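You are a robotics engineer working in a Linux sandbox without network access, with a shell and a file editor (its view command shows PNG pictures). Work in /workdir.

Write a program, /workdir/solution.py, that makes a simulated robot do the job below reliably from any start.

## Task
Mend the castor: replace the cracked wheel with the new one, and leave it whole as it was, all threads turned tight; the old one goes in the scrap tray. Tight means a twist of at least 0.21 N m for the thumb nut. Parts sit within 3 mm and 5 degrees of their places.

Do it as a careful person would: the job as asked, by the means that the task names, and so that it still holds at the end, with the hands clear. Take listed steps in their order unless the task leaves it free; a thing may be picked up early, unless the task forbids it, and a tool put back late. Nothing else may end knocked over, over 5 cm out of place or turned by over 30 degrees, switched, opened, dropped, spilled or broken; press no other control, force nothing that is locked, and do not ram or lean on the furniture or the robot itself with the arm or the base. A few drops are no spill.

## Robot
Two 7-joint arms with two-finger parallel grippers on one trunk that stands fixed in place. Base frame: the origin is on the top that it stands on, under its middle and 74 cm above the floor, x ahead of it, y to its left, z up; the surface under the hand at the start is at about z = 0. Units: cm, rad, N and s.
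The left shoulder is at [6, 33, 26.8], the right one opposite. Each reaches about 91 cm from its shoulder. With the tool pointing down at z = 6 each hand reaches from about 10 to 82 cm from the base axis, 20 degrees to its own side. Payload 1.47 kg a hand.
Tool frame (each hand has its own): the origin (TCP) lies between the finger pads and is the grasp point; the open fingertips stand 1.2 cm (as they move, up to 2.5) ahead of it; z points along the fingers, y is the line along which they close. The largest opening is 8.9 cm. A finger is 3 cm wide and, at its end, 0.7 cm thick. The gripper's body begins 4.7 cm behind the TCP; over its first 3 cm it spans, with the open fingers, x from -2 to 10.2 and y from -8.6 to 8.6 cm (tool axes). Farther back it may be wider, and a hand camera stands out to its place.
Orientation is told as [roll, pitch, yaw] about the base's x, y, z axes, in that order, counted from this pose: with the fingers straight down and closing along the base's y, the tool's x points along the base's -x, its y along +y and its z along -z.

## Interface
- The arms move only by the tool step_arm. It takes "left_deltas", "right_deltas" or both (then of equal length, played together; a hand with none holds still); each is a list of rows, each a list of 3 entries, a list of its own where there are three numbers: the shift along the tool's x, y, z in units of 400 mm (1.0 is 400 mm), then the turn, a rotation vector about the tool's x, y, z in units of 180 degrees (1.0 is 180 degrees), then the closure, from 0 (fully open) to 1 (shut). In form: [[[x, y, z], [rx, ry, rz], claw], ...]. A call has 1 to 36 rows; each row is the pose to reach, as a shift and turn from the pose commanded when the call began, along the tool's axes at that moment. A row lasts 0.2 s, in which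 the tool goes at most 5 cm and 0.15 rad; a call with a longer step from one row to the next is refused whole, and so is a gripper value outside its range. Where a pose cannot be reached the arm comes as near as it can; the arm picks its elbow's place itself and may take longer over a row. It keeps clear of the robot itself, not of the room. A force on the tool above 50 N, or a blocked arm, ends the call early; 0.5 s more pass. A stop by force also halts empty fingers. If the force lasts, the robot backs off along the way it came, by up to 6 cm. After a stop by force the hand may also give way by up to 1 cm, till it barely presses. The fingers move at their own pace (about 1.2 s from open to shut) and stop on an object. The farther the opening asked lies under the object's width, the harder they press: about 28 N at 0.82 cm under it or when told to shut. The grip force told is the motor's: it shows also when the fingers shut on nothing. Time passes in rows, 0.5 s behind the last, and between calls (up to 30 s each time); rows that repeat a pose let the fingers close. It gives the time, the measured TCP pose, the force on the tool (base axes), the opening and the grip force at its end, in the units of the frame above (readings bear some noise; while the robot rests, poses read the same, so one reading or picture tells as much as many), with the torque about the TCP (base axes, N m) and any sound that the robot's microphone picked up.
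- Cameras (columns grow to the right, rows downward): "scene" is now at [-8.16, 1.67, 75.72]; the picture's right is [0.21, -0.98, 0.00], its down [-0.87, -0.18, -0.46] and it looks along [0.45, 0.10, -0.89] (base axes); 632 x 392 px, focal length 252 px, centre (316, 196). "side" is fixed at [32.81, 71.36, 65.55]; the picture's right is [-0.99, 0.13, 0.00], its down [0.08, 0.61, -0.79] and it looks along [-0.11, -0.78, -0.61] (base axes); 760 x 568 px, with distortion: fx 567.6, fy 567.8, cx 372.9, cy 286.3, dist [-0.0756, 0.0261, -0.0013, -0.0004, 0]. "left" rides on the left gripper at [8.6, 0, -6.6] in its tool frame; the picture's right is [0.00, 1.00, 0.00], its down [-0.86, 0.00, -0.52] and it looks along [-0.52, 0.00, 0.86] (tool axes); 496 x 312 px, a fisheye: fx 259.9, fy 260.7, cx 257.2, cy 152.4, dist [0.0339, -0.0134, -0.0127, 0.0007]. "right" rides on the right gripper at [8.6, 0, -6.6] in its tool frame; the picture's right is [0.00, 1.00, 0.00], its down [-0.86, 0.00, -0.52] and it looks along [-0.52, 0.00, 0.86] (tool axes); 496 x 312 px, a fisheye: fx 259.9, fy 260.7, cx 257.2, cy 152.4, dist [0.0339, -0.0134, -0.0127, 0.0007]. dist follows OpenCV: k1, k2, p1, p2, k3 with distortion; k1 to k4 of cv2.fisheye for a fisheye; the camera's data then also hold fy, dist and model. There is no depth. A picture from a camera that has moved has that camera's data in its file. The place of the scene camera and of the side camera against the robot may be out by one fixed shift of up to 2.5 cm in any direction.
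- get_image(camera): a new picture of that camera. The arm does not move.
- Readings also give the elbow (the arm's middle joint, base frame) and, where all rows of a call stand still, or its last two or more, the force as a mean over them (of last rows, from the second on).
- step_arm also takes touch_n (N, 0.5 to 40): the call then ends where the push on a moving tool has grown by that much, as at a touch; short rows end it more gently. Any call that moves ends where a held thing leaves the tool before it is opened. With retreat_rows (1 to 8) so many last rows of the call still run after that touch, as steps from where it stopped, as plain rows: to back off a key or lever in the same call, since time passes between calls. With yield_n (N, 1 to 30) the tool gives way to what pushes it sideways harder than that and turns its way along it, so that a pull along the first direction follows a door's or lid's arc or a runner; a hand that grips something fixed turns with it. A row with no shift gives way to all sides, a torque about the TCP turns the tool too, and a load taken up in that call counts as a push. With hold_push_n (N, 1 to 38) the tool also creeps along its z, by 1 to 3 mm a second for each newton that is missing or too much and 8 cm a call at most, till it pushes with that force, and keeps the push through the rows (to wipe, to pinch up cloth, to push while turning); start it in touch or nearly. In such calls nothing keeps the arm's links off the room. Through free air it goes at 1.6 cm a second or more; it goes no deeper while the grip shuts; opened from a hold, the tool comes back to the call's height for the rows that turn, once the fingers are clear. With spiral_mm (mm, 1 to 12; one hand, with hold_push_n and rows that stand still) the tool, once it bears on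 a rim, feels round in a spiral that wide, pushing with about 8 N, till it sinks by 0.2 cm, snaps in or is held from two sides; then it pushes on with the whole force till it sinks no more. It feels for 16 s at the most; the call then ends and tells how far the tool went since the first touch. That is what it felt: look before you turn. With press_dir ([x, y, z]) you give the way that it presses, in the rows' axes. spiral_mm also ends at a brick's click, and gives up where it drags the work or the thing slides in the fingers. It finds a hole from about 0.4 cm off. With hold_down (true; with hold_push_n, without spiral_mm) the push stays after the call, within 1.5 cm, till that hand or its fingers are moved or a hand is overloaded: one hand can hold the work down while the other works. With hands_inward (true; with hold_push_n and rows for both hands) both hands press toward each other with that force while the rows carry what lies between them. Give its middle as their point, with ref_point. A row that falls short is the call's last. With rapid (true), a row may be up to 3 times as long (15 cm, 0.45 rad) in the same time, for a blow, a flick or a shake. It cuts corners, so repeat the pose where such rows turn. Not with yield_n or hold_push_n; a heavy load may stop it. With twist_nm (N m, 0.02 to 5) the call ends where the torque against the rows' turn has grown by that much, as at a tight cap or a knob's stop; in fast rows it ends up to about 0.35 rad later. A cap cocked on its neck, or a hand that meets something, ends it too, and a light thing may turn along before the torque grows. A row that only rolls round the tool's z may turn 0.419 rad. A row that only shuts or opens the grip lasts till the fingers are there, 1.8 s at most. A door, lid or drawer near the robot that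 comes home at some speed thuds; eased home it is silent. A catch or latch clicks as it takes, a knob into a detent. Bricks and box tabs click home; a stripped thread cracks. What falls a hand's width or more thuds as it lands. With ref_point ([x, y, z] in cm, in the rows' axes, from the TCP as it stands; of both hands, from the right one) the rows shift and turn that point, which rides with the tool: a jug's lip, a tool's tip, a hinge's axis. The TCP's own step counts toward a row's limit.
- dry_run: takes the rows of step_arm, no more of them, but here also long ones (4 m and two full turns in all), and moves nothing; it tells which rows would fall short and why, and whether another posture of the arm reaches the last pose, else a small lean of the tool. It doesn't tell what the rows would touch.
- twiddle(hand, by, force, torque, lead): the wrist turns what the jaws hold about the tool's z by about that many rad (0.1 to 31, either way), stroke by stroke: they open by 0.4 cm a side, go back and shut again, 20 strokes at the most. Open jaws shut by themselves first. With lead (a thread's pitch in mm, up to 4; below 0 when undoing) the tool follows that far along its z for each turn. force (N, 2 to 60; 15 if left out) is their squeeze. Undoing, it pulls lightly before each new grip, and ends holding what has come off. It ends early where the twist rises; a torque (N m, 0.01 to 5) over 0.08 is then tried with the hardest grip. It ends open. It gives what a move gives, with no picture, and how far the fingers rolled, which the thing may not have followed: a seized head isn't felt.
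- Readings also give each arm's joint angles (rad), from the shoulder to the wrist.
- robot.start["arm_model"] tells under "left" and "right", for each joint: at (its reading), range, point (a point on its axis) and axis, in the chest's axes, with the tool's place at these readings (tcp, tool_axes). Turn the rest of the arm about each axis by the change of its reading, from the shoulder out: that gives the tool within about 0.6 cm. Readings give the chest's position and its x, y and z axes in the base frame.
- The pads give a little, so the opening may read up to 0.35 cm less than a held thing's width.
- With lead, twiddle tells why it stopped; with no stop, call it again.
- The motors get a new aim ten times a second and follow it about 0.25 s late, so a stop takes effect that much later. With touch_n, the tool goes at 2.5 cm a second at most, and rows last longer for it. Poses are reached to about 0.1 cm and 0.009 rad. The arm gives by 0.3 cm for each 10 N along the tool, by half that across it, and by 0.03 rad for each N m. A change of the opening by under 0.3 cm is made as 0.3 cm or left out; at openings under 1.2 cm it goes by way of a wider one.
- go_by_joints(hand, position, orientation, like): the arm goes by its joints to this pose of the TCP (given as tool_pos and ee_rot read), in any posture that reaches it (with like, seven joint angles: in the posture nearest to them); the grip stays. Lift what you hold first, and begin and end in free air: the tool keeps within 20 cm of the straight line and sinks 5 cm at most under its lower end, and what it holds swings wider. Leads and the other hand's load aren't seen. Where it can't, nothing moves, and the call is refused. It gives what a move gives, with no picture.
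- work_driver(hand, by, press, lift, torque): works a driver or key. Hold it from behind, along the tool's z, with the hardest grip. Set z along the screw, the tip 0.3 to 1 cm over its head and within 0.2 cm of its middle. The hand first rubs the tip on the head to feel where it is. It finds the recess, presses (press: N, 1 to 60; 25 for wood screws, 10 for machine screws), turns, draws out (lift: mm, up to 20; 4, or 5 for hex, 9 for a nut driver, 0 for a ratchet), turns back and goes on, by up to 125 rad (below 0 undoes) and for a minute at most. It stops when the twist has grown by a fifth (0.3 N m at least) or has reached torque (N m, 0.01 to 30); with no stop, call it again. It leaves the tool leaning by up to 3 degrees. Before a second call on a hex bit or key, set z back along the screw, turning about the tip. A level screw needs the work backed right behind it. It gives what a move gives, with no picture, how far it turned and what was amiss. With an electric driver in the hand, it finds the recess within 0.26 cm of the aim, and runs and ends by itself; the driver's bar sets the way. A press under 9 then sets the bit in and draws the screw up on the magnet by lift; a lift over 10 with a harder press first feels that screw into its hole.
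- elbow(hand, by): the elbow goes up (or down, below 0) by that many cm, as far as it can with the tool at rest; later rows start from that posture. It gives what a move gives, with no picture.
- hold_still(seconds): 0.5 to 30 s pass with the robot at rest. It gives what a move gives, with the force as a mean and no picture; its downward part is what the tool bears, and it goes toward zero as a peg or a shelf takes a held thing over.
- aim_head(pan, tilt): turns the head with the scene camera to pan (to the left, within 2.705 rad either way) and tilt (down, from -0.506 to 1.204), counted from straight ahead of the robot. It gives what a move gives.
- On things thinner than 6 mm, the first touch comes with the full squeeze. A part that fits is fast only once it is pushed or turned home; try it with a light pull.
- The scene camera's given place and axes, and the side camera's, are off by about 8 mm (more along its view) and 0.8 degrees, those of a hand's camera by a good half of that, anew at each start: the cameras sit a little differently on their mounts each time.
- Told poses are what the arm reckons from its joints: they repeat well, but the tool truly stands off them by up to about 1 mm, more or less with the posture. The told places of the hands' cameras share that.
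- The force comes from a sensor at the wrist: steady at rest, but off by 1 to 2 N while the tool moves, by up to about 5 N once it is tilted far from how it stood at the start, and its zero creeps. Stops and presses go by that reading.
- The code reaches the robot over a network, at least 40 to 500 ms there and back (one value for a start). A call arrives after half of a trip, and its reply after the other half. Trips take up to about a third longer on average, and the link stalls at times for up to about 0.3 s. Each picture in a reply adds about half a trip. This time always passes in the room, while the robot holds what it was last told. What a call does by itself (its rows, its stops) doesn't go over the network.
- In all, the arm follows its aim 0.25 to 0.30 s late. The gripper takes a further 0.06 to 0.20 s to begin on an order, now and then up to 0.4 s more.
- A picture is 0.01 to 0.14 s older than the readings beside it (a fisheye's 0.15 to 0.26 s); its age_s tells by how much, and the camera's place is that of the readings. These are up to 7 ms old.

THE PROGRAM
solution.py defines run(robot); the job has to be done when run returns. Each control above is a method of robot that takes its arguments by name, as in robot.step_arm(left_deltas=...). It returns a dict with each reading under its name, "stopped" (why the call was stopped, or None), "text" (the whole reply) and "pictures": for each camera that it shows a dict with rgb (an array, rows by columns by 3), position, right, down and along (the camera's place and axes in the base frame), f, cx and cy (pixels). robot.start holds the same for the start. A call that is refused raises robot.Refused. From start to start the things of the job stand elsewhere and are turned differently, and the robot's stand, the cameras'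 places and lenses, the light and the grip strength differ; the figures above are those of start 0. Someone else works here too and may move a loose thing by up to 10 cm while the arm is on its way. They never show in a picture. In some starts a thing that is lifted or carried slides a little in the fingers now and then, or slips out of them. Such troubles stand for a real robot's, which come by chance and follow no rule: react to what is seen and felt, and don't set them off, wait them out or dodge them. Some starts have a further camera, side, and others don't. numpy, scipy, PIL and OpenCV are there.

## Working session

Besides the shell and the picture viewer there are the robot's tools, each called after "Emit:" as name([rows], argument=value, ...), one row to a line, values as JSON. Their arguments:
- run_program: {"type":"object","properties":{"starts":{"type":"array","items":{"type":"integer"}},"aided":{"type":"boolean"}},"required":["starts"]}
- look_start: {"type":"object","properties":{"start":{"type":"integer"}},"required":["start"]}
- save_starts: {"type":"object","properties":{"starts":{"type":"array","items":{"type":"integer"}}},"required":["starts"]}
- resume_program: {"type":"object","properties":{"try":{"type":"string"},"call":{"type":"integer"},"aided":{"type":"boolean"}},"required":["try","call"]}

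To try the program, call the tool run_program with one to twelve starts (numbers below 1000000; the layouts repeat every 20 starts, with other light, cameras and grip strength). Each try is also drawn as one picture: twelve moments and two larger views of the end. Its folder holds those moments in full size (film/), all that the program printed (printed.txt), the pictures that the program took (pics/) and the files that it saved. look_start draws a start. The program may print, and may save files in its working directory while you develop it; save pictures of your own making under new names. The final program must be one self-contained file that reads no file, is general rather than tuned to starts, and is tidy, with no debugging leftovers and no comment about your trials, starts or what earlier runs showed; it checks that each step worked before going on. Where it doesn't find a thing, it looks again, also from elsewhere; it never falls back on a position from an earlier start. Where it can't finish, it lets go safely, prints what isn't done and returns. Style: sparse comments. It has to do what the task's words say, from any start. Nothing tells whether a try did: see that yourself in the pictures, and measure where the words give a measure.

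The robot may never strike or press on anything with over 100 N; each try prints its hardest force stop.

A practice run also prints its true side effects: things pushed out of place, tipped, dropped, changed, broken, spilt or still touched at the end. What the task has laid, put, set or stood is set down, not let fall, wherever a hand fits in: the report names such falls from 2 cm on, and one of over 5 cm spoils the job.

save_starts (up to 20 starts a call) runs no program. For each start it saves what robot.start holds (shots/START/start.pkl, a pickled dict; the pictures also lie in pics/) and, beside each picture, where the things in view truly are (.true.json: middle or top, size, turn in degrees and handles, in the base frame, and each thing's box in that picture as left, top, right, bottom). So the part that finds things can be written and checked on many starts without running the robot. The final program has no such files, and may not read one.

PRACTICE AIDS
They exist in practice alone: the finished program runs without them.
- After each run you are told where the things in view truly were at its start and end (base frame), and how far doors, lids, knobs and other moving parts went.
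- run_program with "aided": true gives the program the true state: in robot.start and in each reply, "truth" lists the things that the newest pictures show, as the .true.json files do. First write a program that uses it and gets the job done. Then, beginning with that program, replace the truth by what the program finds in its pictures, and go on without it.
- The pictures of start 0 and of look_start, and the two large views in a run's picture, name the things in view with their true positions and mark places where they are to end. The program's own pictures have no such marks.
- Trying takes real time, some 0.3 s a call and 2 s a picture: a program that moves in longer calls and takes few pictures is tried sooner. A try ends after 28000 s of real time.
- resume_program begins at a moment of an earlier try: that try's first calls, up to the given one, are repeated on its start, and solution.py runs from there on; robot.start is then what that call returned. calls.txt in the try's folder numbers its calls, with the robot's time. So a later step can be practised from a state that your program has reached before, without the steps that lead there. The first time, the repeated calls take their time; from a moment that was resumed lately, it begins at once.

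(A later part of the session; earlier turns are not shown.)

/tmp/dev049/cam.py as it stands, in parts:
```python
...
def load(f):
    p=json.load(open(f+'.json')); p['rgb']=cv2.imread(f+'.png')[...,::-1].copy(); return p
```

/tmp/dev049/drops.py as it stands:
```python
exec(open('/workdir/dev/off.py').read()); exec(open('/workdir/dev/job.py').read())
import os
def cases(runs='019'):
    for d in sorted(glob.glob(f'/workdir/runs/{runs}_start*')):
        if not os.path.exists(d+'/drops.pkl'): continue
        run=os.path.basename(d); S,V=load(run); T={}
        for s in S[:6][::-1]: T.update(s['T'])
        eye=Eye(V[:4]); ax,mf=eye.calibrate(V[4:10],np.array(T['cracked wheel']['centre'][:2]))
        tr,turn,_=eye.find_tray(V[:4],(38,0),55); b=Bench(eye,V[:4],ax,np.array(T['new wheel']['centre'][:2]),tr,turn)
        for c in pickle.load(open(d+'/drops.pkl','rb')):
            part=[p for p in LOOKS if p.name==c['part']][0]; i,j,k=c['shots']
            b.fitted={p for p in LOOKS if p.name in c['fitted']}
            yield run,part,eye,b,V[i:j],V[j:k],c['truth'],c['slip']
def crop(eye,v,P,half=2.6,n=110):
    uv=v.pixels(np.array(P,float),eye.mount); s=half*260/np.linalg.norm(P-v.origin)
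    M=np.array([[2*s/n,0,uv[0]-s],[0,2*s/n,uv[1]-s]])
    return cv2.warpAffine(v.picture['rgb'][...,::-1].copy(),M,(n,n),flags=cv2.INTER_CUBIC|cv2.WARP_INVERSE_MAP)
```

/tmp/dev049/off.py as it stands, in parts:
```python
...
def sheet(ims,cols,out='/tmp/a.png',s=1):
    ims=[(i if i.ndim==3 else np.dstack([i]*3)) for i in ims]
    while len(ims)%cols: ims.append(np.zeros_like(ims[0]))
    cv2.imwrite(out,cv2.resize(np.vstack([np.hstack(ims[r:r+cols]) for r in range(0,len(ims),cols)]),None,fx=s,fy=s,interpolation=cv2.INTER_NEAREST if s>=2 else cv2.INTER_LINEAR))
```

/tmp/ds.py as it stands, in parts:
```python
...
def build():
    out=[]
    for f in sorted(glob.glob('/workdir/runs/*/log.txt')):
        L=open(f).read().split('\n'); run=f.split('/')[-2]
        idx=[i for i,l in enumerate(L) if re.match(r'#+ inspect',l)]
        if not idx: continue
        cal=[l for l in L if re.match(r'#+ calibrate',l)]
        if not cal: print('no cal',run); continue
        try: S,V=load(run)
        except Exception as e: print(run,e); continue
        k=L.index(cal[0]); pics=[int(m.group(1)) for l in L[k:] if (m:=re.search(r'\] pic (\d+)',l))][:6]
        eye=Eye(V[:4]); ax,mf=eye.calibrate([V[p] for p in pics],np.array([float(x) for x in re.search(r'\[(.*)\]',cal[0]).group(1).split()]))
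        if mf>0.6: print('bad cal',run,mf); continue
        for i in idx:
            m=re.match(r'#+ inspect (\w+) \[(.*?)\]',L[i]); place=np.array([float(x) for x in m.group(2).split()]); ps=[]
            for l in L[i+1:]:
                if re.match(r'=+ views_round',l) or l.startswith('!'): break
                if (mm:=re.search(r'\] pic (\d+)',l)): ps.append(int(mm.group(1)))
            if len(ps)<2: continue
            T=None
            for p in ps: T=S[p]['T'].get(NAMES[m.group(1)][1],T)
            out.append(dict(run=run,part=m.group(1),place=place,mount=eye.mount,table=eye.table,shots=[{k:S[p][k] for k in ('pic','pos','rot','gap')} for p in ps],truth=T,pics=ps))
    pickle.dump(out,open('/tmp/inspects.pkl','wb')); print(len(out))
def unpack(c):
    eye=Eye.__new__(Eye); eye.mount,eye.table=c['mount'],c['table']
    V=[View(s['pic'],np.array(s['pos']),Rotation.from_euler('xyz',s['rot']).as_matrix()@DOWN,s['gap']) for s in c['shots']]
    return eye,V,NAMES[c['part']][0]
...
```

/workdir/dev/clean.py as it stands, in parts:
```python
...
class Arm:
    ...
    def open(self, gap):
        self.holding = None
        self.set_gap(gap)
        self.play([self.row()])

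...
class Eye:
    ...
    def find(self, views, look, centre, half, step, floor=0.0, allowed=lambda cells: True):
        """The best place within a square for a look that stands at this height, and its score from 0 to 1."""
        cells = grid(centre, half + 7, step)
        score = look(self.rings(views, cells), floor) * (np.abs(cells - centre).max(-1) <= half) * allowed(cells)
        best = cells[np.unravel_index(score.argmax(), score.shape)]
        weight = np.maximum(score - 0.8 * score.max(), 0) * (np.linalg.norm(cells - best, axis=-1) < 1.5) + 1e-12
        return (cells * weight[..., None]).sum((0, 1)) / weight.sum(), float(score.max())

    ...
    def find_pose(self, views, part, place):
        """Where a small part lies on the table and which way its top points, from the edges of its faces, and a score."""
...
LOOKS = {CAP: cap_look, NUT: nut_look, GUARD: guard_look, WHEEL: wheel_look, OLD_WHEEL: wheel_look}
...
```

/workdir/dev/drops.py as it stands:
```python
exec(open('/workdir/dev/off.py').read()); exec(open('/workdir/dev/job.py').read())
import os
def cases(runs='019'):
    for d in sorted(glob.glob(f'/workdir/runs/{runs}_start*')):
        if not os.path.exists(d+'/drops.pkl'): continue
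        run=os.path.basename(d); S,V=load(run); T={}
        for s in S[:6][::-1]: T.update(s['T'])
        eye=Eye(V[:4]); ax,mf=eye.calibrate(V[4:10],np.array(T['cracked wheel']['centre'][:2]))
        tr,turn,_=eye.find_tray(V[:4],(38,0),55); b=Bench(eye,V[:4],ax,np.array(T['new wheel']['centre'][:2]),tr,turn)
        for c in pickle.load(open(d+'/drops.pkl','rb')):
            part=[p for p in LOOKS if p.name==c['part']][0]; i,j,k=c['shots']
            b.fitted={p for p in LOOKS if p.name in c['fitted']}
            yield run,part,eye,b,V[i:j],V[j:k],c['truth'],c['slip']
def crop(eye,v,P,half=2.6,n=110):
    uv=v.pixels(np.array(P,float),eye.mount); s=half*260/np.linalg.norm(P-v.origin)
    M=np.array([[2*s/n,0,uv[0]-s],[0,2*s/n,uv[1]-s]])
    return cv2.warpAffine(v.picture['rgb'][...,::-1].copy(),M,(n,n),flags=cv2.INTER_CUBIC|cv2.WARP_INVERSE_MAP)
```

```bash
cd /workdir; cat > /tmp/ds2.py <<'EOF'
__name__='x'; exec(open('/tmp/ds.py').read())
C=pickle.load(open('/tmp/inspects.pkl','rb'))
for k,c in enumerate(C):
    eye,V,part=unpack(c)
    hits=[eye.find(V,LOOKS[part],c['place'],5,0.1,f) for f in (-0.3,0,0.3,part.radius-part.height/2)]
    p,s=max(hits,key=lambda h:h[1]); c['seen'],c['score']=p,s
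    c['old']=eye.find_pose(V,part,p); T=c['truth']
    print(k,c['run'],c['part'],[round(s['pos'][2]) for s in c['shots']],'%.2f'%s,c['old'][0],c['old'][1],'%.2f'%c['old'][2],(T['centre'],T['tilt']) if T else '')
pickle.dump(C,open('/tmp/inspects.pkl','wb'))
EOF
time python3 /tmp/ds2.py
```

```text
0 020_start1 cap [5, 26, 5, 5] 0.82 [52.02 16.92] [0. 0. 1.] 5.72 ([52.0, 17.0, 0.9], 0)
1 020_start1 cap [25, 5, 5] 0.86 [52.36 16.55] [0.26 0.97 0.  ] 3.86 ([52.4, 16.7, 0.9], 90)
2 020_start1 cap [26, 5, 5] 0.79 [52.11 17.34] [-0. -0. -1.] 7.74 ([52.1, 17.4, 0.9], 180)
3 020_start1 cap [5, 5, 5] 1.05 [52.71 18.51] [ 0.18  0.68 -0.71] 6.39 ([52.7, 18.5, 1.0], 135)
4 020_start1 cap [5, 6, 25, 8] 1.14 [51.94 16.63] [-0.26 -0.97  0.  ] 3.17 ([51.9, 16.6, 0.9], 90)
5 020_start1 cap [5, 6, 8] 1.02 [52.19 16.89] [ 0.87 -0.5   0.  ] 5.54 ([52.2, 16.9, 0.9], 90)
6 020_start1 cap [5, 6, 8] 1.11 [52.26 17.22] [0. 0. 1.] 6.89 ([52.2, 17.2, 0.9], 0)
7 020_start12 cap [5, 5, 5, 5] 0.81 [43.05 16.95] [0. 0. 1.] 5.80 ([43.1, 16.9, 0.9], 0)
8 020_start12 cap [5, 5, 5] 0.87 [42.76 17.52] [0.5  0.87 0.  ] 5.15 ([42.8, 17.5, 0.9], 90)
9 020_start12 cap [5, 5, 5] 0.63 [43.   17.18] [-0. -0. -1.] 7.21 ([43.0, 17.1, 0.9], 180)
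10 020_start12 cap [5, 5, 5] 0.85 [43.2  17.91] [-0.5  -0.87  0.  ] 5.53 ([43.3, 17.9, 0.9], 90)
11 020_start12 cap [5, 5, 5] 0.79 [43.22 17.72] [0. 0. 1.] 5.04 ([43.3, 17.7, 0.9], 0)
12 020_start12 cap [5, 5, 5] 0.72 [43.69 19.07] [-0. -0. -1.] 7.88 ([43.7, 19.0, 0.9], 180)
13 020_start12 cap [5, 5, 5] 0.85 [42.92 17.83] [-0.26 -0.97  0.  ] 5.05 ([43.0, 17.8, 0.9], 90)
14 020_start12 nut [5, 26, 5, 5] 0.97 [51.99 22.94] [0. 0. 1.] 7.49 ([52.0, 22.9, 0.8], 0)
15 020_start12 nut [5, 5, 25, 5] 0.62 [51.89 24.56] [ 0.26 -0.97  0.  ] 5.76 ([51.9, 24.5, 1.4], 90)
16 020_start12 nut [5, 26, 5] 0.97 [51.86 24.05] [0. 0. 1.] 7.37 ([51.8, 24.0, 0.8], 0)
17 020_start2 cap [5, 26, 5, 5] 0.90 [46.05 19.86] [0. 0. 1.] 7.01 ([46.0, 19.9, 0.9], 0)
18 020_start2 cap [26, 5, 5] 0.89 [46.01 19.77] [0.5  0.87 0.  ] 4.48 ([46.0, 19.8, 0.9], 90)
19 020_start2 cap [26, 5, 5] 0.80 [46.27 20.18] [-0. -0. -1.] 8.73 ([46.2, 20.2, 0.9], 180)
20 020_start2 cap [5, 5, 5] 0.98 [46.48 21.25] [0.26 0.97 0.  ] 5.92 ([46.5, 21.2, 0.9], 90)
21 020_start5 cap [5, 5, 5, 5] 0.76 [46.03 16.98] [0. 0. 1.] 4.84 ([46.1, 17.0, 0.9], 0)
22 020_start5 cap [5, 5, 5] 0.75 [47.13 16.85] [0.5  0.87 0.  ] 5.44 ([47.2, 16.9, 0.9], 90)
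23 020_start5 cap [5, 5, 5] 0.64 [46.45 17.04] [-0. -0. -1.] 6.97 ([46.5, 17.1, 0.9], 180)
24 020_start5 cap [5, 5, 5] 0.80 [46.3  17.76] [-0.5  -0.87  0.  ] 6.09 ([46.4, 17.8, 0.9], 90)
25 020_start5 cap [5, 5, 5] 0.77 [46.48 17.65] [0. 0. 1.] 5.40 ([46.6, 17.7, 0.9], 0)
26 020_start5 cap [5, 5, 5] 0.70 [46.75 19.29] [-0. -0. -1.] 6.46 ([46.8, 19.3, 0.9], 180)
27 020_start5 cap [5, 5, 6] 0.95 [46.14 18.24] [0.5  0.87 0.  ] 5.01 ([46.2, 18.2, 0.9], 90)
28 024_start14 cap [4, 4, 4] 0.87 [ 25.   -10.04] [0. 0. 1.] 5.45 ([24.9, -10.1, 0.9], 0)
29 024_start14 cap [4, 4, 4] 0.85 [50.64 44.66] [-0.97 -0.26  0.  ] 5.10 ([50.6, 44.6, 0.9], 90)
30 024_start14 cap [4, 4, 4] 0.67 [51.87 43.79] [ 0.68  0.18 -0.71] 7.44 ([51.8, 43.8, 1.0], 135)
31 024_start14 cap [4, 4, 4] 0.79 [52.28 43.91] [-0.71  0.   -0.71] 5.22 ([52.3, 43.8, 1.0], 135)
32 024_start14 cap [4, 4, 4] 0.58 [53.51 44.51] [-0. -0. -1.] 8.85 ([53.5, 44.5, 0.9], 180)
33 024_start14 cap [4, 4, 4] 0.97 [48.23 43.78] [-0.97 -0.26  0.  ] 6.75 ([48.3, 43.7, 0.9], 90)
34 024_start14 cap [4, 4, 4] 0.94 [48.79 43.82] [0.97 0.26 0.  ] 6.55 ([48.8, 43.8, 0.9], 90)
35 024_start14 cap [4, 4, 4] 0.90 [52.3  43.82] [0. 0. 1.] 6.52 ([52.3, 43.8, 0.9], 0)
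36 024_start14 nut [4, 4, 4, 4] 0.87 [ 25.  -10.1] [0. 0. 1.] 6.06 ([24.9, -10.0, 0.8], 0)
37 024_start14 nut [4, 4, 4, 4] 0.86 [24.59 -8.97] [ 0.5  -0.87  0.  ] 3.50 ([24.5, -9.0, 1.4], 90)
38 024_start14 nut [4, 4, 4, 4] 0.82 [ 24.9  -10.08] [-0.26  0.97  0.  ] 3.77 ([24.9, -10.0, 1.4], 90)
39 024_start14 nut [4, 4, 4, 4] 0.85 [ 24.99 -10.27] [-0. -0. -1.] 3.57 ([24.9, -10.2, 0.8], 180)
40 024_start14 nut [4, 4, 4, 4] 0.81 [24.52 -9.1 ] [-0.5   0.87  0.  ] 4.00 ([24.5, -9.1, 1.4], 90)
41 024_start14 nut [4, 4, 4, 4] 0.83 [ 24.91 -10.09] [ 0.71 -0.71  0.  ] 4.10 ([24.9, -10.1, 1.4], 90)
42 024_start14 nut [4, 4, 4, 4] 0.87 [24.96 -9.45] [0. 0. 1.] 4.88 ([24.9, -9.4, 0.8], 0)
43 024_start18 cap [4, 4, 4, 4] 0.87 [45.99 19.87] [0. 0. 1.] 5.90 ([46.0, 19.9, 0.9], 0)
44 024_start18 cap [5, 4, 5, 4] 0.84 [44.8  23.51] [-1.  0.  0.] 5.47 ([44.8, 23.5, 0.9], 90)
45 024_start18 cap [4, 4, 4, 4] 0.87 [50.71 23.92] [ 0.87 -0.5   0.  ] 5.37 ([50.7, 23.9, 0.9], 90)
46 024_start18 cap [4, 4, 4, 4] 0.90 [49.03 22.94] [-0.97  0.26  0.  ] 6.08 ([49.0, 22.9, 0.9], 88)
47 024_start18 cap [4, 4, 4, 4] 0.69 [52.53 22.93] [-0. -0. -1.] 9.18 ([52.5, 22.9, 0.9], 180)
48 024_start18 cap [4, 7, 4, 7] 0.96 [39.88 21.32] [0.26 0.97 0.  ] 5.13 ([39.9, 21.4, 0.9], 90)
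49 024_start18 cap [4, 4, 4, 4] 0.82 [46.16 22.85] [ 0.97 -0.26  0.  ] 6.28 ([46.2, 22.9, 0.9], 90)
50 024_start18 cap [4, 4, 4, 4] 0.87 [52.17 22.98] [0. 0. 1.] 5.97 ([52.2, 23.0, 0.9], 0)
51 024_start18 nut [7, 4, 5, 4] 0.92 [42.91 20.07] [0. 0. 1.] 8.43 ([43.0, 20.1, 0.8], 0)
52 024_start18 nut [4, 4, 4, 4] 0.89 [52.04 32.07] [0. 0. 1.] 8.08 ([52.1, 32.0, 0.8], 0)
53 024_start18 nut [5, 4, 4, 4] 0.87 [41.89 32.61] [1. 0. 0.] 6.64 ([42.0, 32.6, 1.4], 90)
54 024_start18 nut [4, 4, 4, 4] 0.84 [45.94 32.01] [-0.97  0.26  0.  ] 6.68 ([45.9, 32.0, 1.4], 90)
55 024_start18 nut [4, 4, 4, 4] 0.90 [52.19 35.06] [-0. -0. -1.] 6.89 
56 024_start18 nut [4, 4, 4, 4] 0.82 [41.9  34.94] [-1.  0.  0.] 5.47 ([41.9, 35.0, 1.4], 90)
57 024_start18 nut [4, 4, 4, 4] 0.84 [45.95 34.95] [0.97 0.26 0.  ] 4.95 ([46.0, 35.0, 1.4], 90)
58 024_start18 nut [4, 4, 4, 4] 0.89 [52.03 35.07] [0. 0. 1.] 8.24 ([52.1, 35.1, 0.8], 0)
59 024_start2 cap [4, 4, 4, 4] 0.98 [46.01 20.02] [0. 0. 1.] 5.29 ([46.0, 20.0, 0.9], 0)
60 024_start2 cap [4, 7, 4, 7] 1.03 [45.07 22.07] [-0.87  0.5   0.  ] 5.32 ([45.0, 22.1, 0.9], 90)
61 024_start2 cap [4, 22, 4, 4] 0.80 [52.61 19.61] [-0. -0. -1.] 7.50 ([52.5, 19.6, 0.9], 180)
62 024_start2 cap [4, 7, 4, 7] 1.00 [43.84 22.95] [0. 0. 1.] 5.73 ([43.8, 23.0, 0.9], 0)
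63 024_start2 nut [4, 4, 4, 4] 0.89 [46.08 32.03] [0. 0. 1.] 7.30 ([46.1, 32.1, 0.8], 0)
64 024_start2 nut [4, 4, 4, 4] 0.89 [51.96 31.92] [0. 0. 1.] 7.39 ([51.9, 32.0, 0.8], 0)
65 024_start2 nut [4, 4, 4, 4] 0.86 [42.03 40.5 ] [0.97 0.26 0.  ] 5.76 ([42.1, 40.6, 1.4], 90)
66 024_start2 nut [4, 4, 4, 4] 0.82 [46.03 40.83] [-1.  0.  0.] 4.83 ([46.0, 40.9, 1.4], 90)
67 024_start2 nut [4, 4, 4, 4] 0.89 [52.45 41.15] [-0. -0. -1.] 5.69 ([52.4, 41.2, 0.8], 180)
68 024_start2 nut [4, 4, 4, 4] 0.82 [42.01 40.74] [-0.97 -0.26  0.  ] 5.68 ([42.0, 40.8, 1.4], 90)
69 024_start2 nut [4, 4, 4, 4] 0.84 [45.84 40.94] [1. 0. 0.] 6.51 ([45.9, 41.0, 1.4], 90)
70 024_start2 nut [4, 4, 4, 4] 0.89 [52.16 40.97] [0. 0. 1.] 8.31 ([52.1, 41.0, 0.8], 0)
71 024_start7 cap [4, 4, 4, 4] 0.85 [ 27.94 -13.02] [0. 0. 1.] 3.17 ([28.0, -13.0, 0.9], 0)
72 024_start7 cap [4, 4, 4, 4] 0.63 [ 25.11 -16.68] [-0. -0. -1.] 5.73 ([25.2, -16.7, 0.9], 180)
73 024_start7 cap [4, 4, 4, 4] 0.84 [ 25.42 -17.62] [0. 0. 1.] 2.24 ([25.5, -17.6, 0.9], 0)
74 024_start7 nut [4, 4, 4, 4] 0.90 [45.82 32.09] [0. 0. 1.] 5.59 ([45.9, 32.0, 0.8], 0)
75 024_start7 nut [4, 4, 4, 4] 0.89 [51.98 38.02] [0. 0. 1.] 6.06 ([52.1, 37.9, 0.8], 0)
76 024_start7 nut [4, 4, 4, 4] 0.87 [41.97 46.65] [0.97 0.26 0.  ] 5.98 ([42.1, 46.6, 1.4], 90)
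77 024_start7 nut [4, 4, 4, 4] 0.84 [45.9  47.01] [-0.87 -0.5   0.  ] 5.71 ([45.9, 47.0, 1.4], 90)
78 024_start7 nut [4, 4, 4, 4] 0.88 [52.36 46.87] [-0. -0. -1.] 2.72 ([52.4, 47.0, 0.8], 180)
79 026_start9 nut [4, 11, 11, 10] 0.97 [ 18.24 -11.96] [-0. -0. -1.] 6.67 ([18.2, -12.0, 0.8], 180)
80 026_start9 nut [4, 4, 4, 4] 0.89 [ 25.   -22.09] [-0. -0. -1.] 7.15 ([25.0, -22.1, 0.8], 180)
81 026_start9 nut [4, 4, 4, 4] 0.83 [ 18.66 -15.03] [-0.26  0.97  0.  ] 5.45 ([18.6, -15.1, 1.4], 90)
82 026_start9 nut [4, 4, 4, 4] 0.83 [ 25.14 -21.99] [-0. -1.  0.] 7.62 ([25.1, -22.0, 1.4], 90)
83 026_start9 nut [6, 4, 6, 6] 0.92 [ 24.78 -16.23] [-0. -0. -1.] 8.11 ([24.8, -16.3, 0.8], 180)
84 026_start9 nut [4, 4, 4, 4] 0.89 [ 25.04 -22.16] [-0. -0. -1.] 7.79 
85 026_start9 nut [4, 4, 4, 4] 0.82 [ 18.54 -14.91] [-0.26  0.97  0.  ] 5.30 ([18.5, -14.9, 1.4], 90)
86 026_start9 nut [4, 4, 4, 4] 0.84 [ 25.14 -21.93] [-0. -1.  0.] 7.25 ([25.1, -22.0, 1.4], 90)
87 026_start9 nut [4, 4, 4, 4] 0.89 [ 27.88 -21.59] [0. 0. 1.] 8.05 ([27.8, -21.6, 0.8], 0)
88 027_start20 nut [5, 8, 5, 8] 0.95 [45.44 11.21] [0. 0. 1.] 9.41 ([45.5, 11.2, 0.8], 0)
89 027_start27 cap [4, 4, 4, 4] 0.88 [ 21.9 -16.1] [0. 0. 1.] 6.04 ([21.8, -16.0, 0.9], 0)
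90 027_start28 nut [30, 21, 30, 25] 0.97 [13.1  -3.31] [0. 0. 1.] 4.86 ([13.2, -3.3, 0.8], 0)
91 027_start30 nut [10, 4, 11, 4] 0.95 [ 18.26 -11.75] [0. 0. 1.] 8.36 ([18.2, -11.7, 0.8], 0)
92 027_start31 cap [4, 4, 4, 4] 0.82 [51.9   7.54] [0. 0. 1.] 3.22 ([51.9, 7.5, 0.9], 0)
93 027_start39 nut [4, 4, 4, 4] 0.91 [49.15 44.47] [0. 0. 1.] 8.22 ([49.1, 44.5, 0.8], 0)
94 029_start2 nut [4, 4, 25, 4] 0.96 [57.26 36.9 ] [0. 0. 1.] 6.32 
95 030_start0 guard [22, 10, 11, 10] 0.97 [17.93 -7.1 ] [0. 0. 1.] 7.44 
96 030_start11 cap [4, 4, 4, 4] 0.79 [47.59  7.69] [0. 0. 1.] 5.26 ([47.5, 7.7, 0.9], 0)
97 030_start11 guard [25, 30, 25, 30] 0.97 [42.88 -5.65] [0. 0. 1.] 8.48 ([42.8, -5.8, 0.5], 0)
98 030_start14 guard [25, 30, 25, 30] 0.99 [12.97 -4.08] [0. 0. 1.] 8.26 ([12.9, -4.0, 0.5], 0)
99 030_start17 guard [30, 30, 30, 30] 0.96 [44.69  1.94] [0. 0. 1.] 9.14 ([44.7, 2.0, 0.5], 0)
100 030_start3 guard [11, 22, 11, 11] 0.85 [41.48  1.37] [0. 0. 1.] 5.33 ([41.5, 1.4, 0.5], 0)
101 030_start3 nut [4, 4, 4, 4] 0.88 [51.98  5.  ] [0. 0. 1.] 6.93 ([52.0, 5.1, 0.8], 0)
102 030_start3 nut [4, 4, 4, 4] 0.88 [51.97  5.01] [0. 0. 1.] 6.96 ([52.0, 5.1, 0.8], 0)
103 030_start3 nut [4, 4, 4, 4] 0.88 [51.98  5.01] [0. 0. 1.] 6.52 ([52.0, 5.1, 0.8], 0)
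104 030_start3 nut [4, 4, 4, 4] 0.88 [51.96  5.02] [0. 0. 1.] 6.55 ([52.0, 5.1, 0.8], 0)
105 030_start7 guard [11, 10, 10, 10] 0.97 [17.36 22.2 ] [0. 0. 1.] 7.11 ([17.4, 22.2, 0.5], 0)
106 030_start7 guard [10, 25, 10, 25] 0.98 [17.37 22.21] [0. 0. 1.] 7.93 ([17.4, 22.2, 0.5], 0)
107 030_start8 guard [4, 11, 8, 11] 0.98 [21.08 -2.65] [0. 0. 1.] 6.89 
108 030_start8 guard [4, 22, 4, 4] 0.96 [52.   25.81] [0. 0. 1.] 6.86 ([51.9, 25.8, 0.5], 180)
109 030_start8 cap [4, 4, 4, 4] 1.03 [18.7   7.88] [0. 0. 1.] 6.07 ([18.7, 8.0, 0.9], 0)
110 031_start0 guard [11, 11, 11, 11] 0.87 [ 23.66 -10.06] [0. 0. 1.] 6.69 ([23.7, -10.0, 0.5], 0)
111 031_start12 guard [21, 30, 25, 30] 0.98 [37.14  1.66] [0. 0. 1.] 8.57 
112 031_start14 guard [5, 4, 22, 4] 0.95 [ 32.71 -15.46] [0. 0. 1.] 6.38 
113 031_start15 guard [4, 4, 4, 4] 0.89 [46.02 28.98] [0. 0. 1.] 5.38 ([46.1, 29.0, 0.5], 0)
114 031_start17 guard [30, 30, 30, 30] 0.98 [44.28  4.73] [0. 0. 1.] 9.10 ([44.2, 4.6, 0.5], 180)
115 031_start17 cap [30, 30, 30, 30] 0.98 [45.01  1.42] [-0. -0. -1.] 3.74 ([45.0, 1.4, 0.9], 0)
116 031_start17 cap [30, 30, 30, 30] 0.98 [45.3   1.19] [-0. -0. -1.] 4.09 ([45.2, 1.2, 0.9], 0)
117 031_start17 cap [30, 30, 30, 30] 0.98 [45.23  1.16] [-0. -0. -1.] 4.24 ([45.2, 1.2, 0.9], 0)
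118 031_start17 cap [4, 4, 4] 0.70 [45.73 34.92] [ 0.5   0.5  -0.71] 0.93 ([45.2, 1.2, 0.9], 0)
119 031_start19 guard [4, 4, 4, 4] 0.91 [42.97 47.06] [0. 0. 1.] 5.77 ([43.0, 47.0, 0.5], 0)
120 031_start4 guard [5, 4, 5, 4] 0.90 [ 24.64 -10.54] [0. 0. 1.] 5.97 ([24.7, -10.5, 0.5], 180)
121 031_start4 nut [4, 4, 4, 4] 0.87 [ 34.58 -10.33] [0. 0. 1.] 8.08 ([34.6, -10.3, 0.8], 0)
122 031_start4 cap [9, 11, 4, 11] 1.05 [35.04 -1.47] [0. 0. 1.] 5.61 ([35.0, -1.5, 0.9], 0)
123 031_start5 guard [4, 4, 4, 4] 0.92 [45.87 31.97] [0. 0. 1.] 5.87 ([46.0, 32.0, 0.5], 0)
124 031_start7 guard [11, 11, 10, 11] 0.92 [19.1  18.45] [0. 0. 1.] 6.80 ([19.2, 18.5, 0.5], 0)
125 031_start9 nut [6, 6, 6, 4] 0.00 [13.22 -7.27] [-0.36 -0.63  0.69] 0.41 ([9.6, -7.3, 0.8], 0)
126 031_start9 nut [30, 30, 30, 30] 0.96 [ 9.58 -7.18] [0. 0. 1.] 3.95 ([9.6, -7.3, 0.8], 0)
127 031_start9 nut [30, 30, 30, 30] 0.96 [ 9.57 -7.18] [0. 0. 1.] 3.57 ([9.6, -7.3, 0.8], 0)
128 031_start9 nut [30, 30, 30, 30] 0.96 [ 9.57 -7.19] [0. 0. 1.] 3.69 ([9.6, -7.3, 0.8], 0)
129 031_start9 nut [30, 30, 30, 30] 0.96 [ 9.57 -7.19] [0. 0. 1.] 3.94 ([9.6, -7.3, 0.8], 0)
130 031_start9 nut [30, 30, 30, 30] 0.96 [ 9.57 -7.18] [0. 0. 1.] 3.75 ([9.6, -7.3, 0.8], 0)
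131 031_start9 nut [30, 30, 30, 30] 0.96 [ 9.57 -7.19] [0. 0. 1.] 3.81 ([9.6, -7.3, 0.8], 0)
132 031_start9 nut [30, 30, 30, 30] 0.96 [ 9.58 -7.18] [0. 0. 1.] 3.87 ([9.6, -7.3, 0.8], 0)
133 031_start9 nut [30, 30, 30, 30] 0.96 [ 9.57 -7.17] [0. 0. 1.] 4.00 ([9.6, -7.3, 0.8], 0)
134 032_start12 guard [30, 30, 30, 30] 0.96 [43.69  3.17] [0. 0. 1.] 8.23 ([43.7, 3.2, 0.5], 0)
135 032_start15 guard [30, 30, 30, 30] 0.94 [42.27  6.4 ] [0. 0. 1.] 8.41 ([42.4, 6.3, 0.5], 0)
136 032_start17 guard [30, 25, 30, 21] 0.98 [45.8   8.56] [0. 0. 1.] 8.96 
137 032_start3 guard [25, 25, 25, 11] 0.80 [42.32  1.06] [0. 0. 1.] 7.18 ([42.2, 1.1, 0.5], 0)
138 032_start7 guard [4, 4, 4, 4] 0.91 [46.17 31.98] [0. 0. 1.] 6.55 ([46.1, 32.0, 0.5], 0)
139 032_start9 guard [25, 30, 25, 30] 0.97 [47.3  -8.34] [0. 0. 1.] 8.38 ([47.2, -8.3, 0.5], 0)
140 033_start51 cap [11, 16, 22, 16] 0.81 [35.08 -8.01] [-0.5   0.87  0.  ] 3.27 ([35.0, -7.9, 0.9], 90)
141 033_start51 cap [4, 4, 4, 4] 0.86 [46.    8.04] [-0.5   0.87  0.  ] 6.14 ([45.9, 8.1, 0.9], 90)
142 033_start51 cap [4, 4, 4, 4] 0.80 [46.19  7.86] [ 0.87 -0.5   0.  ] 6.31 ([46.1, 7.9, 0.9], 90)
143 033_start51 cap [4, 4, 4, 4] 0.80 [49.08  7.85] [0. 0. 1.] 5.80 ([49.0, 7.9, 0.9], 0)
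144 034_start52 guard [5, 4, 5, 4] 0.90 [45.6  26.76] [0. 0. 1.] 5.07 ([45.7, 26.8, 0.5], 0)
145 034_start61 guard [7, 10, 7, 11] 0.97 [44.81 10.66] [0. 0. 1.] 6.83 ([44.9, 10.7, 0.5], 0)
146 034_start61 cap [6, 4, 6, 7] 0.04 [ 33.35 -21.84] [-0.87  0.5   0.  ] 0.26 ([23.5, -12.5, 0.9], 180)
147 034_start61 cap [11, 4, 11, 9] 0.91 [ 23.44 -12.44] [-0. -0. -1.] 8.63 ([23.5, -12.5, 0.9], 180)
148 034_start61 cap [4, 4, 4, 4] 0.70 [ 24.92 -22.07] [-0. -0. -1.] 7.08 ([25.0, -22.1, 0.9], 180)
149 034_start61 cap [4, 4, 4, 4] 0.88 [ 20.09 -15.39] [0. 1. 0.] 4.33 ([20.1, -15.4, 0.9], 90)
150 034_start61 cap [4, 4, 4, 4] 0.83 [ 24.93 -21.86] [ 0.26 -0.97  0.  ] 5.24 ([25.0, -21.8, 0.9], 90)
151 034_start61 cap [4, 4, 4, 4] 0.86 [ 28.11 -22.29] [0. 0. 1.] 3.96 ([28.2, -22.2, 0.9], 0)
152 035_start1004 guard [4, 4, 4, 4] 0.92 [50.69 49.13] [0. 0. 1.] 5.78 ([50.6, 49.2, 0.5], 0)
153 035_start1004 nut [6, 4, 25, 25] 0.98 [38.65 -1.61] [0. 0. 1.] 7.34 ([38.6, -1.6, 0.8], 0)
154 035_start4007 guard [4, 4, 4, 4] 0.90 [51.1  29.99] [0. 0. 1.] 6.23 ([51.1, 30.0, 0.5], 0)
155 036_start1004 nut [4, 4, 4, 4] 0.89 [ 37.1  -15.98] [0. 0. 1.] 8.66 ([37.1, -16.0, 0.8], 0)
156 036_start1004 cap [4, 4, 4, 4] 0.90 [37.07 -7.04] [0. 0. 1.] 5.61 ([37.0, -7.1, 0.9], 0)
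157 036_start12 nut [4, 4, 4, 4] 0.86 [ 28.06 -21.94] [0. 0. 1.] 7.40 ([28.0, -22.0, 0.8], 0)
158 036_start12 cap [4, 4, 4, 4] 0.82 [ 28.02 -22.03] [0. 0. 1.] 4.41 ([28.0, -22.1, 0.9], 0)
159 036_start18 nut [6, 6, 4, 6] 0.91 [ 27.95 -25.01] [0. 0. 1.] 8.60 ([28.0, -25.0, 0.8], 0)
160 036_start18 cap [6, 4, 6, 6] 0.83 [ 27.86 -25.06] [0. 0. 1.] 6.14 ([27.9, -25.1, 0.9], 0)
161 036_start61 nut [4, 4, 4, 4] 0.89 [ 21.9  -19.14] [0. 0. 1.] 6.73 ([22.0, -19.1, 0.8], 0)
162 036_start61 nut [4, 4, 4, 4] 0.89 [ 21.96 -19.11] [0. 0. 1.] 6.90 ([22.0, -19.1, 0.8], 0)
163 036_start61 cap [4, 4, 4, 4] 0.85 [ 31.   -21.95] [0. 0. 1.] 3.68 ([31.1, -22.0, 0.9], 0)
164 038_start201 nut [4, 5, 4, 5] 0.90 [ 24.67 -19.33] [0. 0. 1.] 6.86 
165 038_start201 cap [6, 4, 6, 6] 0.91 [ 38.3  -17.54] [0.26 0.97 0.  ] 5.36 
166 038_start201 cap [4, 4, 4, 4] 0.90 [ 24.93 -22.26] [0. 1. 0.] 4.20 
167 038_start201 cap [4, 4, 4, 4] 0.89 [ 24.81 -21.92] [ 0.26 -0.97  0.  ] 6.18 
168 038_start201 cap [4, 4, 4, 4] 0.88 [ 28.58 -22.77] [0. 0. 1.] 4.49 
169 039_start65 nut [11, 25, 25, 25] 0.98 [36.16  5.39] [0. 0. 1.] 6.01 
170 039_start65 nut [4, 4, 4, 4] 0.88 [43.76 21.95] [0. 0. 1.] 7.09 
171 039_start68 cap [4, 4, 4, 4] 0.90 [18.41  5.28] [-0.87  0.5   0.  ] 5.25 
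172 039_start68 cap [4, 4, 4, 4] 0.91 [49.05 29.02] [1. 0. 0.] 5.40 
173 039_start68 cap [4, 4, 4, 4] 0.90 [52.28 28.97] [0. 0. 1.] 4.84 
174 039_start69 nut [21, 30, 25, 30] 0.94 [49.29  3.94] [-0. -0. -1.] 4.30 
175 039_start69 nut [4, 4, 22, 4] 0.95 [52.07 10.94] [-0. -0. -1.] 3.73 
176 039_start69 nut [4, 4, 4, 4] 0.81 [47.72 26.2 ] [-0.97  0.26  0.  ] 4.64 
177 039_start69 nut [4, 4, 4, 4] 0.83 [49.03 25.87] [1. 0. 0.] 4.66 
178 039_start69 nut [4, 4, 4, 4] 0.90 [51.9  26.11] [0. 0. 1.] 6.69 
179 039_start73 nut [4, 4, 4, 4] 0.90 [51.99 16.95] [0. 0. 1.] 8.81 
180 039_start75 nut [21, 30, 25, 30] 0.94 [ 38.94 -15.36] [-0. -0. -1.] 4.81 
181 039_start75 nut [4, 4, 4, 4] 0.89 [46.05 28.98] [-0. -0. -1.] 7.04 
182 039_start75 nut [4, 4, 4, 4] 0.90 [52.18 38.  ] [-0. -0. -1.] 6.98 
183 039_start75 nut [4, 4, 4, 4] 0.83 [42.03 43.62] [-0.97 -0.26  0.  ] 5.38 
184 039_start75 nut [4, 4, 4, 4] 0.83 [45.9  43.93] [0.87 0.5  0.  ] 6.27 
185 039_start75 nut [4, 4, 4, 4] 0.85 [53.32 43.23] [0.97 0.26 0.  ] 6.09 
186 039_start75 nut [4, 4, 4, 4] 0.84 [49.02 43.87] [0.97 0.26 0.  ] 5.87 
187 039_start75 nut [4, 4, 4, 4] 0.90 [52.01 44.12] [0. 0. 1.] 8.57 
188 040_start80 guard [25, 10, 11, 11] 0.98 [18.03 -4.41] [0. 0. 1.] 7.15 
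189 040_start81 nut [4, 5, 4, 5] 0.92 [ 25.19 -26.16] [0. 0. 1.] 7.40 
190 040_start81 cap [25, 25, 4] 1.02 [ 15.86 -29.24] [-0. -0. -1.] 2.60 
191 040_start81 cap [21, 28, 4, 4, 4, 4] 1.03 [ 14.01 -29.09] [0.97 0.26 0.  ] 2.24 
192 040_start87 cap [4, 4, 4, 4] 0.97 [ 26.39 -19.81] [0. 0. 1.] 5.17 
193 040_start87 cap [4, 4, 4, 4] 0.94 [ 25.02 -22.01] [0. 0. 1.] 5.46 
194 043_start91 nut [4, 5, 4, 5] 0.90 [49.66 13.31] [0. 0. 1.] 7.97 
195 043_start93 nut [4, 4, 4, 4] 0.91 [58.04 25.95] [0. 0. 1.] 8.23 
196 043_start94 cap [4, 4, 4, 4] 0.81 [ 26.03 -23.06] [0. 0. 1.] 6.07 
197 043_start99 guard [4, 4, 4, 4] 0.89 [ 27.92 -18.45] [0. 0. 1.] 5.45 
198 044_start125 guard [4, 4, 4, 4] 0.91 [48.15 32.62] [0. 0. 1.] 6.07 
199 048_start222 cap [25, 25, 25, 4] 0.98 [44.44 15.04] [0. 0. 1.] 4.45 
200 048_start227 cap [4, 4, 4, 4] 0.85 [ 23.4  -18.35] [0. 0. 1.] 5.11 
201 048_start227 cap [4, 4, 4, 4] 0.94 [ 28.13 -13.06] [0. 0. 1.] 4.84 
202 048_start231 guard [5, 4, 5, 4] 0.89 [53.3 23.3] [0. 0. 1.] 6.12 
203 053_start248 nut [21, 28, 4, 5, 4, 5] 0.97 [42.1  46.87] [0. 0. 1.] 6.21 
204 053_start259 guard [4, 4, 4, 4] 0.91 [43.6 57.7] [0. 0. 1.] 6.50 
205 054_start255 cap [4, 4, 22, 4] 0.86 [ 34.32 -18.58] [0. 0. 1.] 4.86 
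206 054_start258 cap [4, 4, 4, 4] 0.98 [50.58 27.1 ] [0. 0. 1.] 6.66 
207 054_start258 cap [4, 4, 4, 4] 0.97 [45.62 22.66] [-0.26 -0.97  0.  ] 6.04 
208 054_start258 cap [4, 4, 4, 4] 0.98 [45.78 22.94] [-0.26 -0.97  0.  ] 6.13 
209 054_start258 cap [4, 4, 4, 4] 0.97 [46.02 23.05] [ 0.97 -0.26  0.  ] 5.74 
210 054_start258 cap [4, 4, 4, 4] 1.00 [52.11 22.9 ] [0. 0. 1.] 6.22 
211 054_start279 cap [4, 22, 4, 4] 1.05 [41.26 30.32] [ 0.71 -0.71  0.  ] 2.16 
212 054_start279 cap [4, 22, 4, 4] 1.06 [46.35 32.16] [ 0.5   0.5  -0.71] 2.19 
213 054_start279 cap [4, 4, 4, 4] 1.09 [46.42 31.66] [ 0.5  -0.5  -0.71] 2.15 
214 054_start279 cap [4, 22, 4, 4] 1.08 [46.3  32.15] [ 0.5   0.5  -0.71] 2.36 
215 054_start279 cap [4, 4, 4, 4] 1.10 [45.92 31.87] [ 0.5  -0.5  -0.71] 2.09 
216 054_start279 cap [4, 22, 4, 4] 1.06 [45.84 32.32] [ 0.5   0.5  -0.71] 2.14 
217 054_start279 cap [4, 22, 4, 4] 1.06 [46.36 32.13] [ 0.5   0.5  -0.71] 2.22 
218 054_start279 cap [4, 4, 4, 4] 1.09 [46.91 31.14] [-0.71  0.71  0.  ] 2.29 
219 054_start279 cap [4, 4, 4, 4] 1.17 [43.22 33.42] [-0.97  0.26  0.  ] 3.05 
220 054_start279 cap [4, 22, 4, 4] 1.12 [46.36 31.69] [-0.71  0.71  0.  ] 2.44 
221 054_start279 cap [4, 4, 4, 4] 1.11 [45.91 32.06] [1. 0. 0.] 3.08 
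222 054_start279 cap [4, 4, 4, 4] 1.11 [49.86 50.09] [ 0.68 -0.18 -0.71] 1.93 
223 054_start279 cap [4, 4, 4, 4] 1.13 [49.59 50.43] [ 0.18  0.68 -0.71] 2.11 
224 054_start279 cap [4, 4, 4, 4] 1.14 [46.12 49.97] [-0. -0. -1.] 2.37 
225 054_start279 cap [4, 4, 4, 4] 1.12 [45.72 49.99] [-0. -0. -1.] 1.95 
226 054_start279 cap [4, 4, 4, 4] 1.14 [45.36 50.07] [0. 0. 1.] 2.08 
227 054_start279 cap [4, 4, 4, 4] 1.13 [46.24 50.31] [ 0.18  0.68 -0.71] 2.19 
228 054_start279 cap [4, 4, 4, 4] 1.14 [46.11 50.02] [-0. -0. -1.] 2.36 
229 054_start279 cap [4, 4, 4, 4] 1.14 [46.19 50.32] [ 0.18  0.68 -0.71] 1.98 
230 054_start299 guard [4, 4, 4, 4] 0.92 [45.1  55.79] [0. 0. 1.] 6.90 
real	2m41.133s
user	2m39.320s
sys	0m1.054s
```

```bash
cd /workdir; cat > /tmp/ds3.py <<'EOF'
__name__='x'; exec(open('/tmp/ds.py').read())
C=pickle.load(open('/tmp/inspects.pkl','rb')); ims=[]
for k in (190,191,219,220,221,222,223,224,225,226,227,228,229,73,174,175):
    c=C[k]; eye,V,part=unpack(c)
    row=[crop(eye,v,np.r_[c['seen'],0.9],2.2,150) for v in V[-4:]]
    row=[np.clip(r*(110/np.median(r)),0,255).astype(np.uint8) for r in row]+[np.zeros((150,150,3),np.uint8)]*(4-len(row))
    cv2.putText(row[0],str(k),(3,16),0,0.6,(0,255,255),2); ims+=row
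sheet(ims,8,'/tmp/s1.png')
EOF
python3 /tmp/ds3.py
```

```text
/tmp/ds3.py:6: RuntimeWarning: divide by zero encountered in scalar divide
  row=[np.clip(r*(110/np.median(r)),0,255).astype(np.uint8) for r in row]+[np.zeros((150,150,3),np.uint8)]*(4-len(row))
/tmp/ds3.py:6: RuntimeWarning: invalid value encountered in multiply
  row=[np.clip(r*(110/np.median(r)),0,255).astype(np.uint8) for r in row]+[np.zeros((150,150,3),np.uint8)]*(4-len(row))
/tmp/ds3.py:6: RuntimeWarning: invalid value encountered in cast
  row=[np.clip(r*(110/np.median(r)),0,255).astype(np.uint8) for r in row]+[np.zeros((150,150,3),np.uint8)]*(4-len(row))
```

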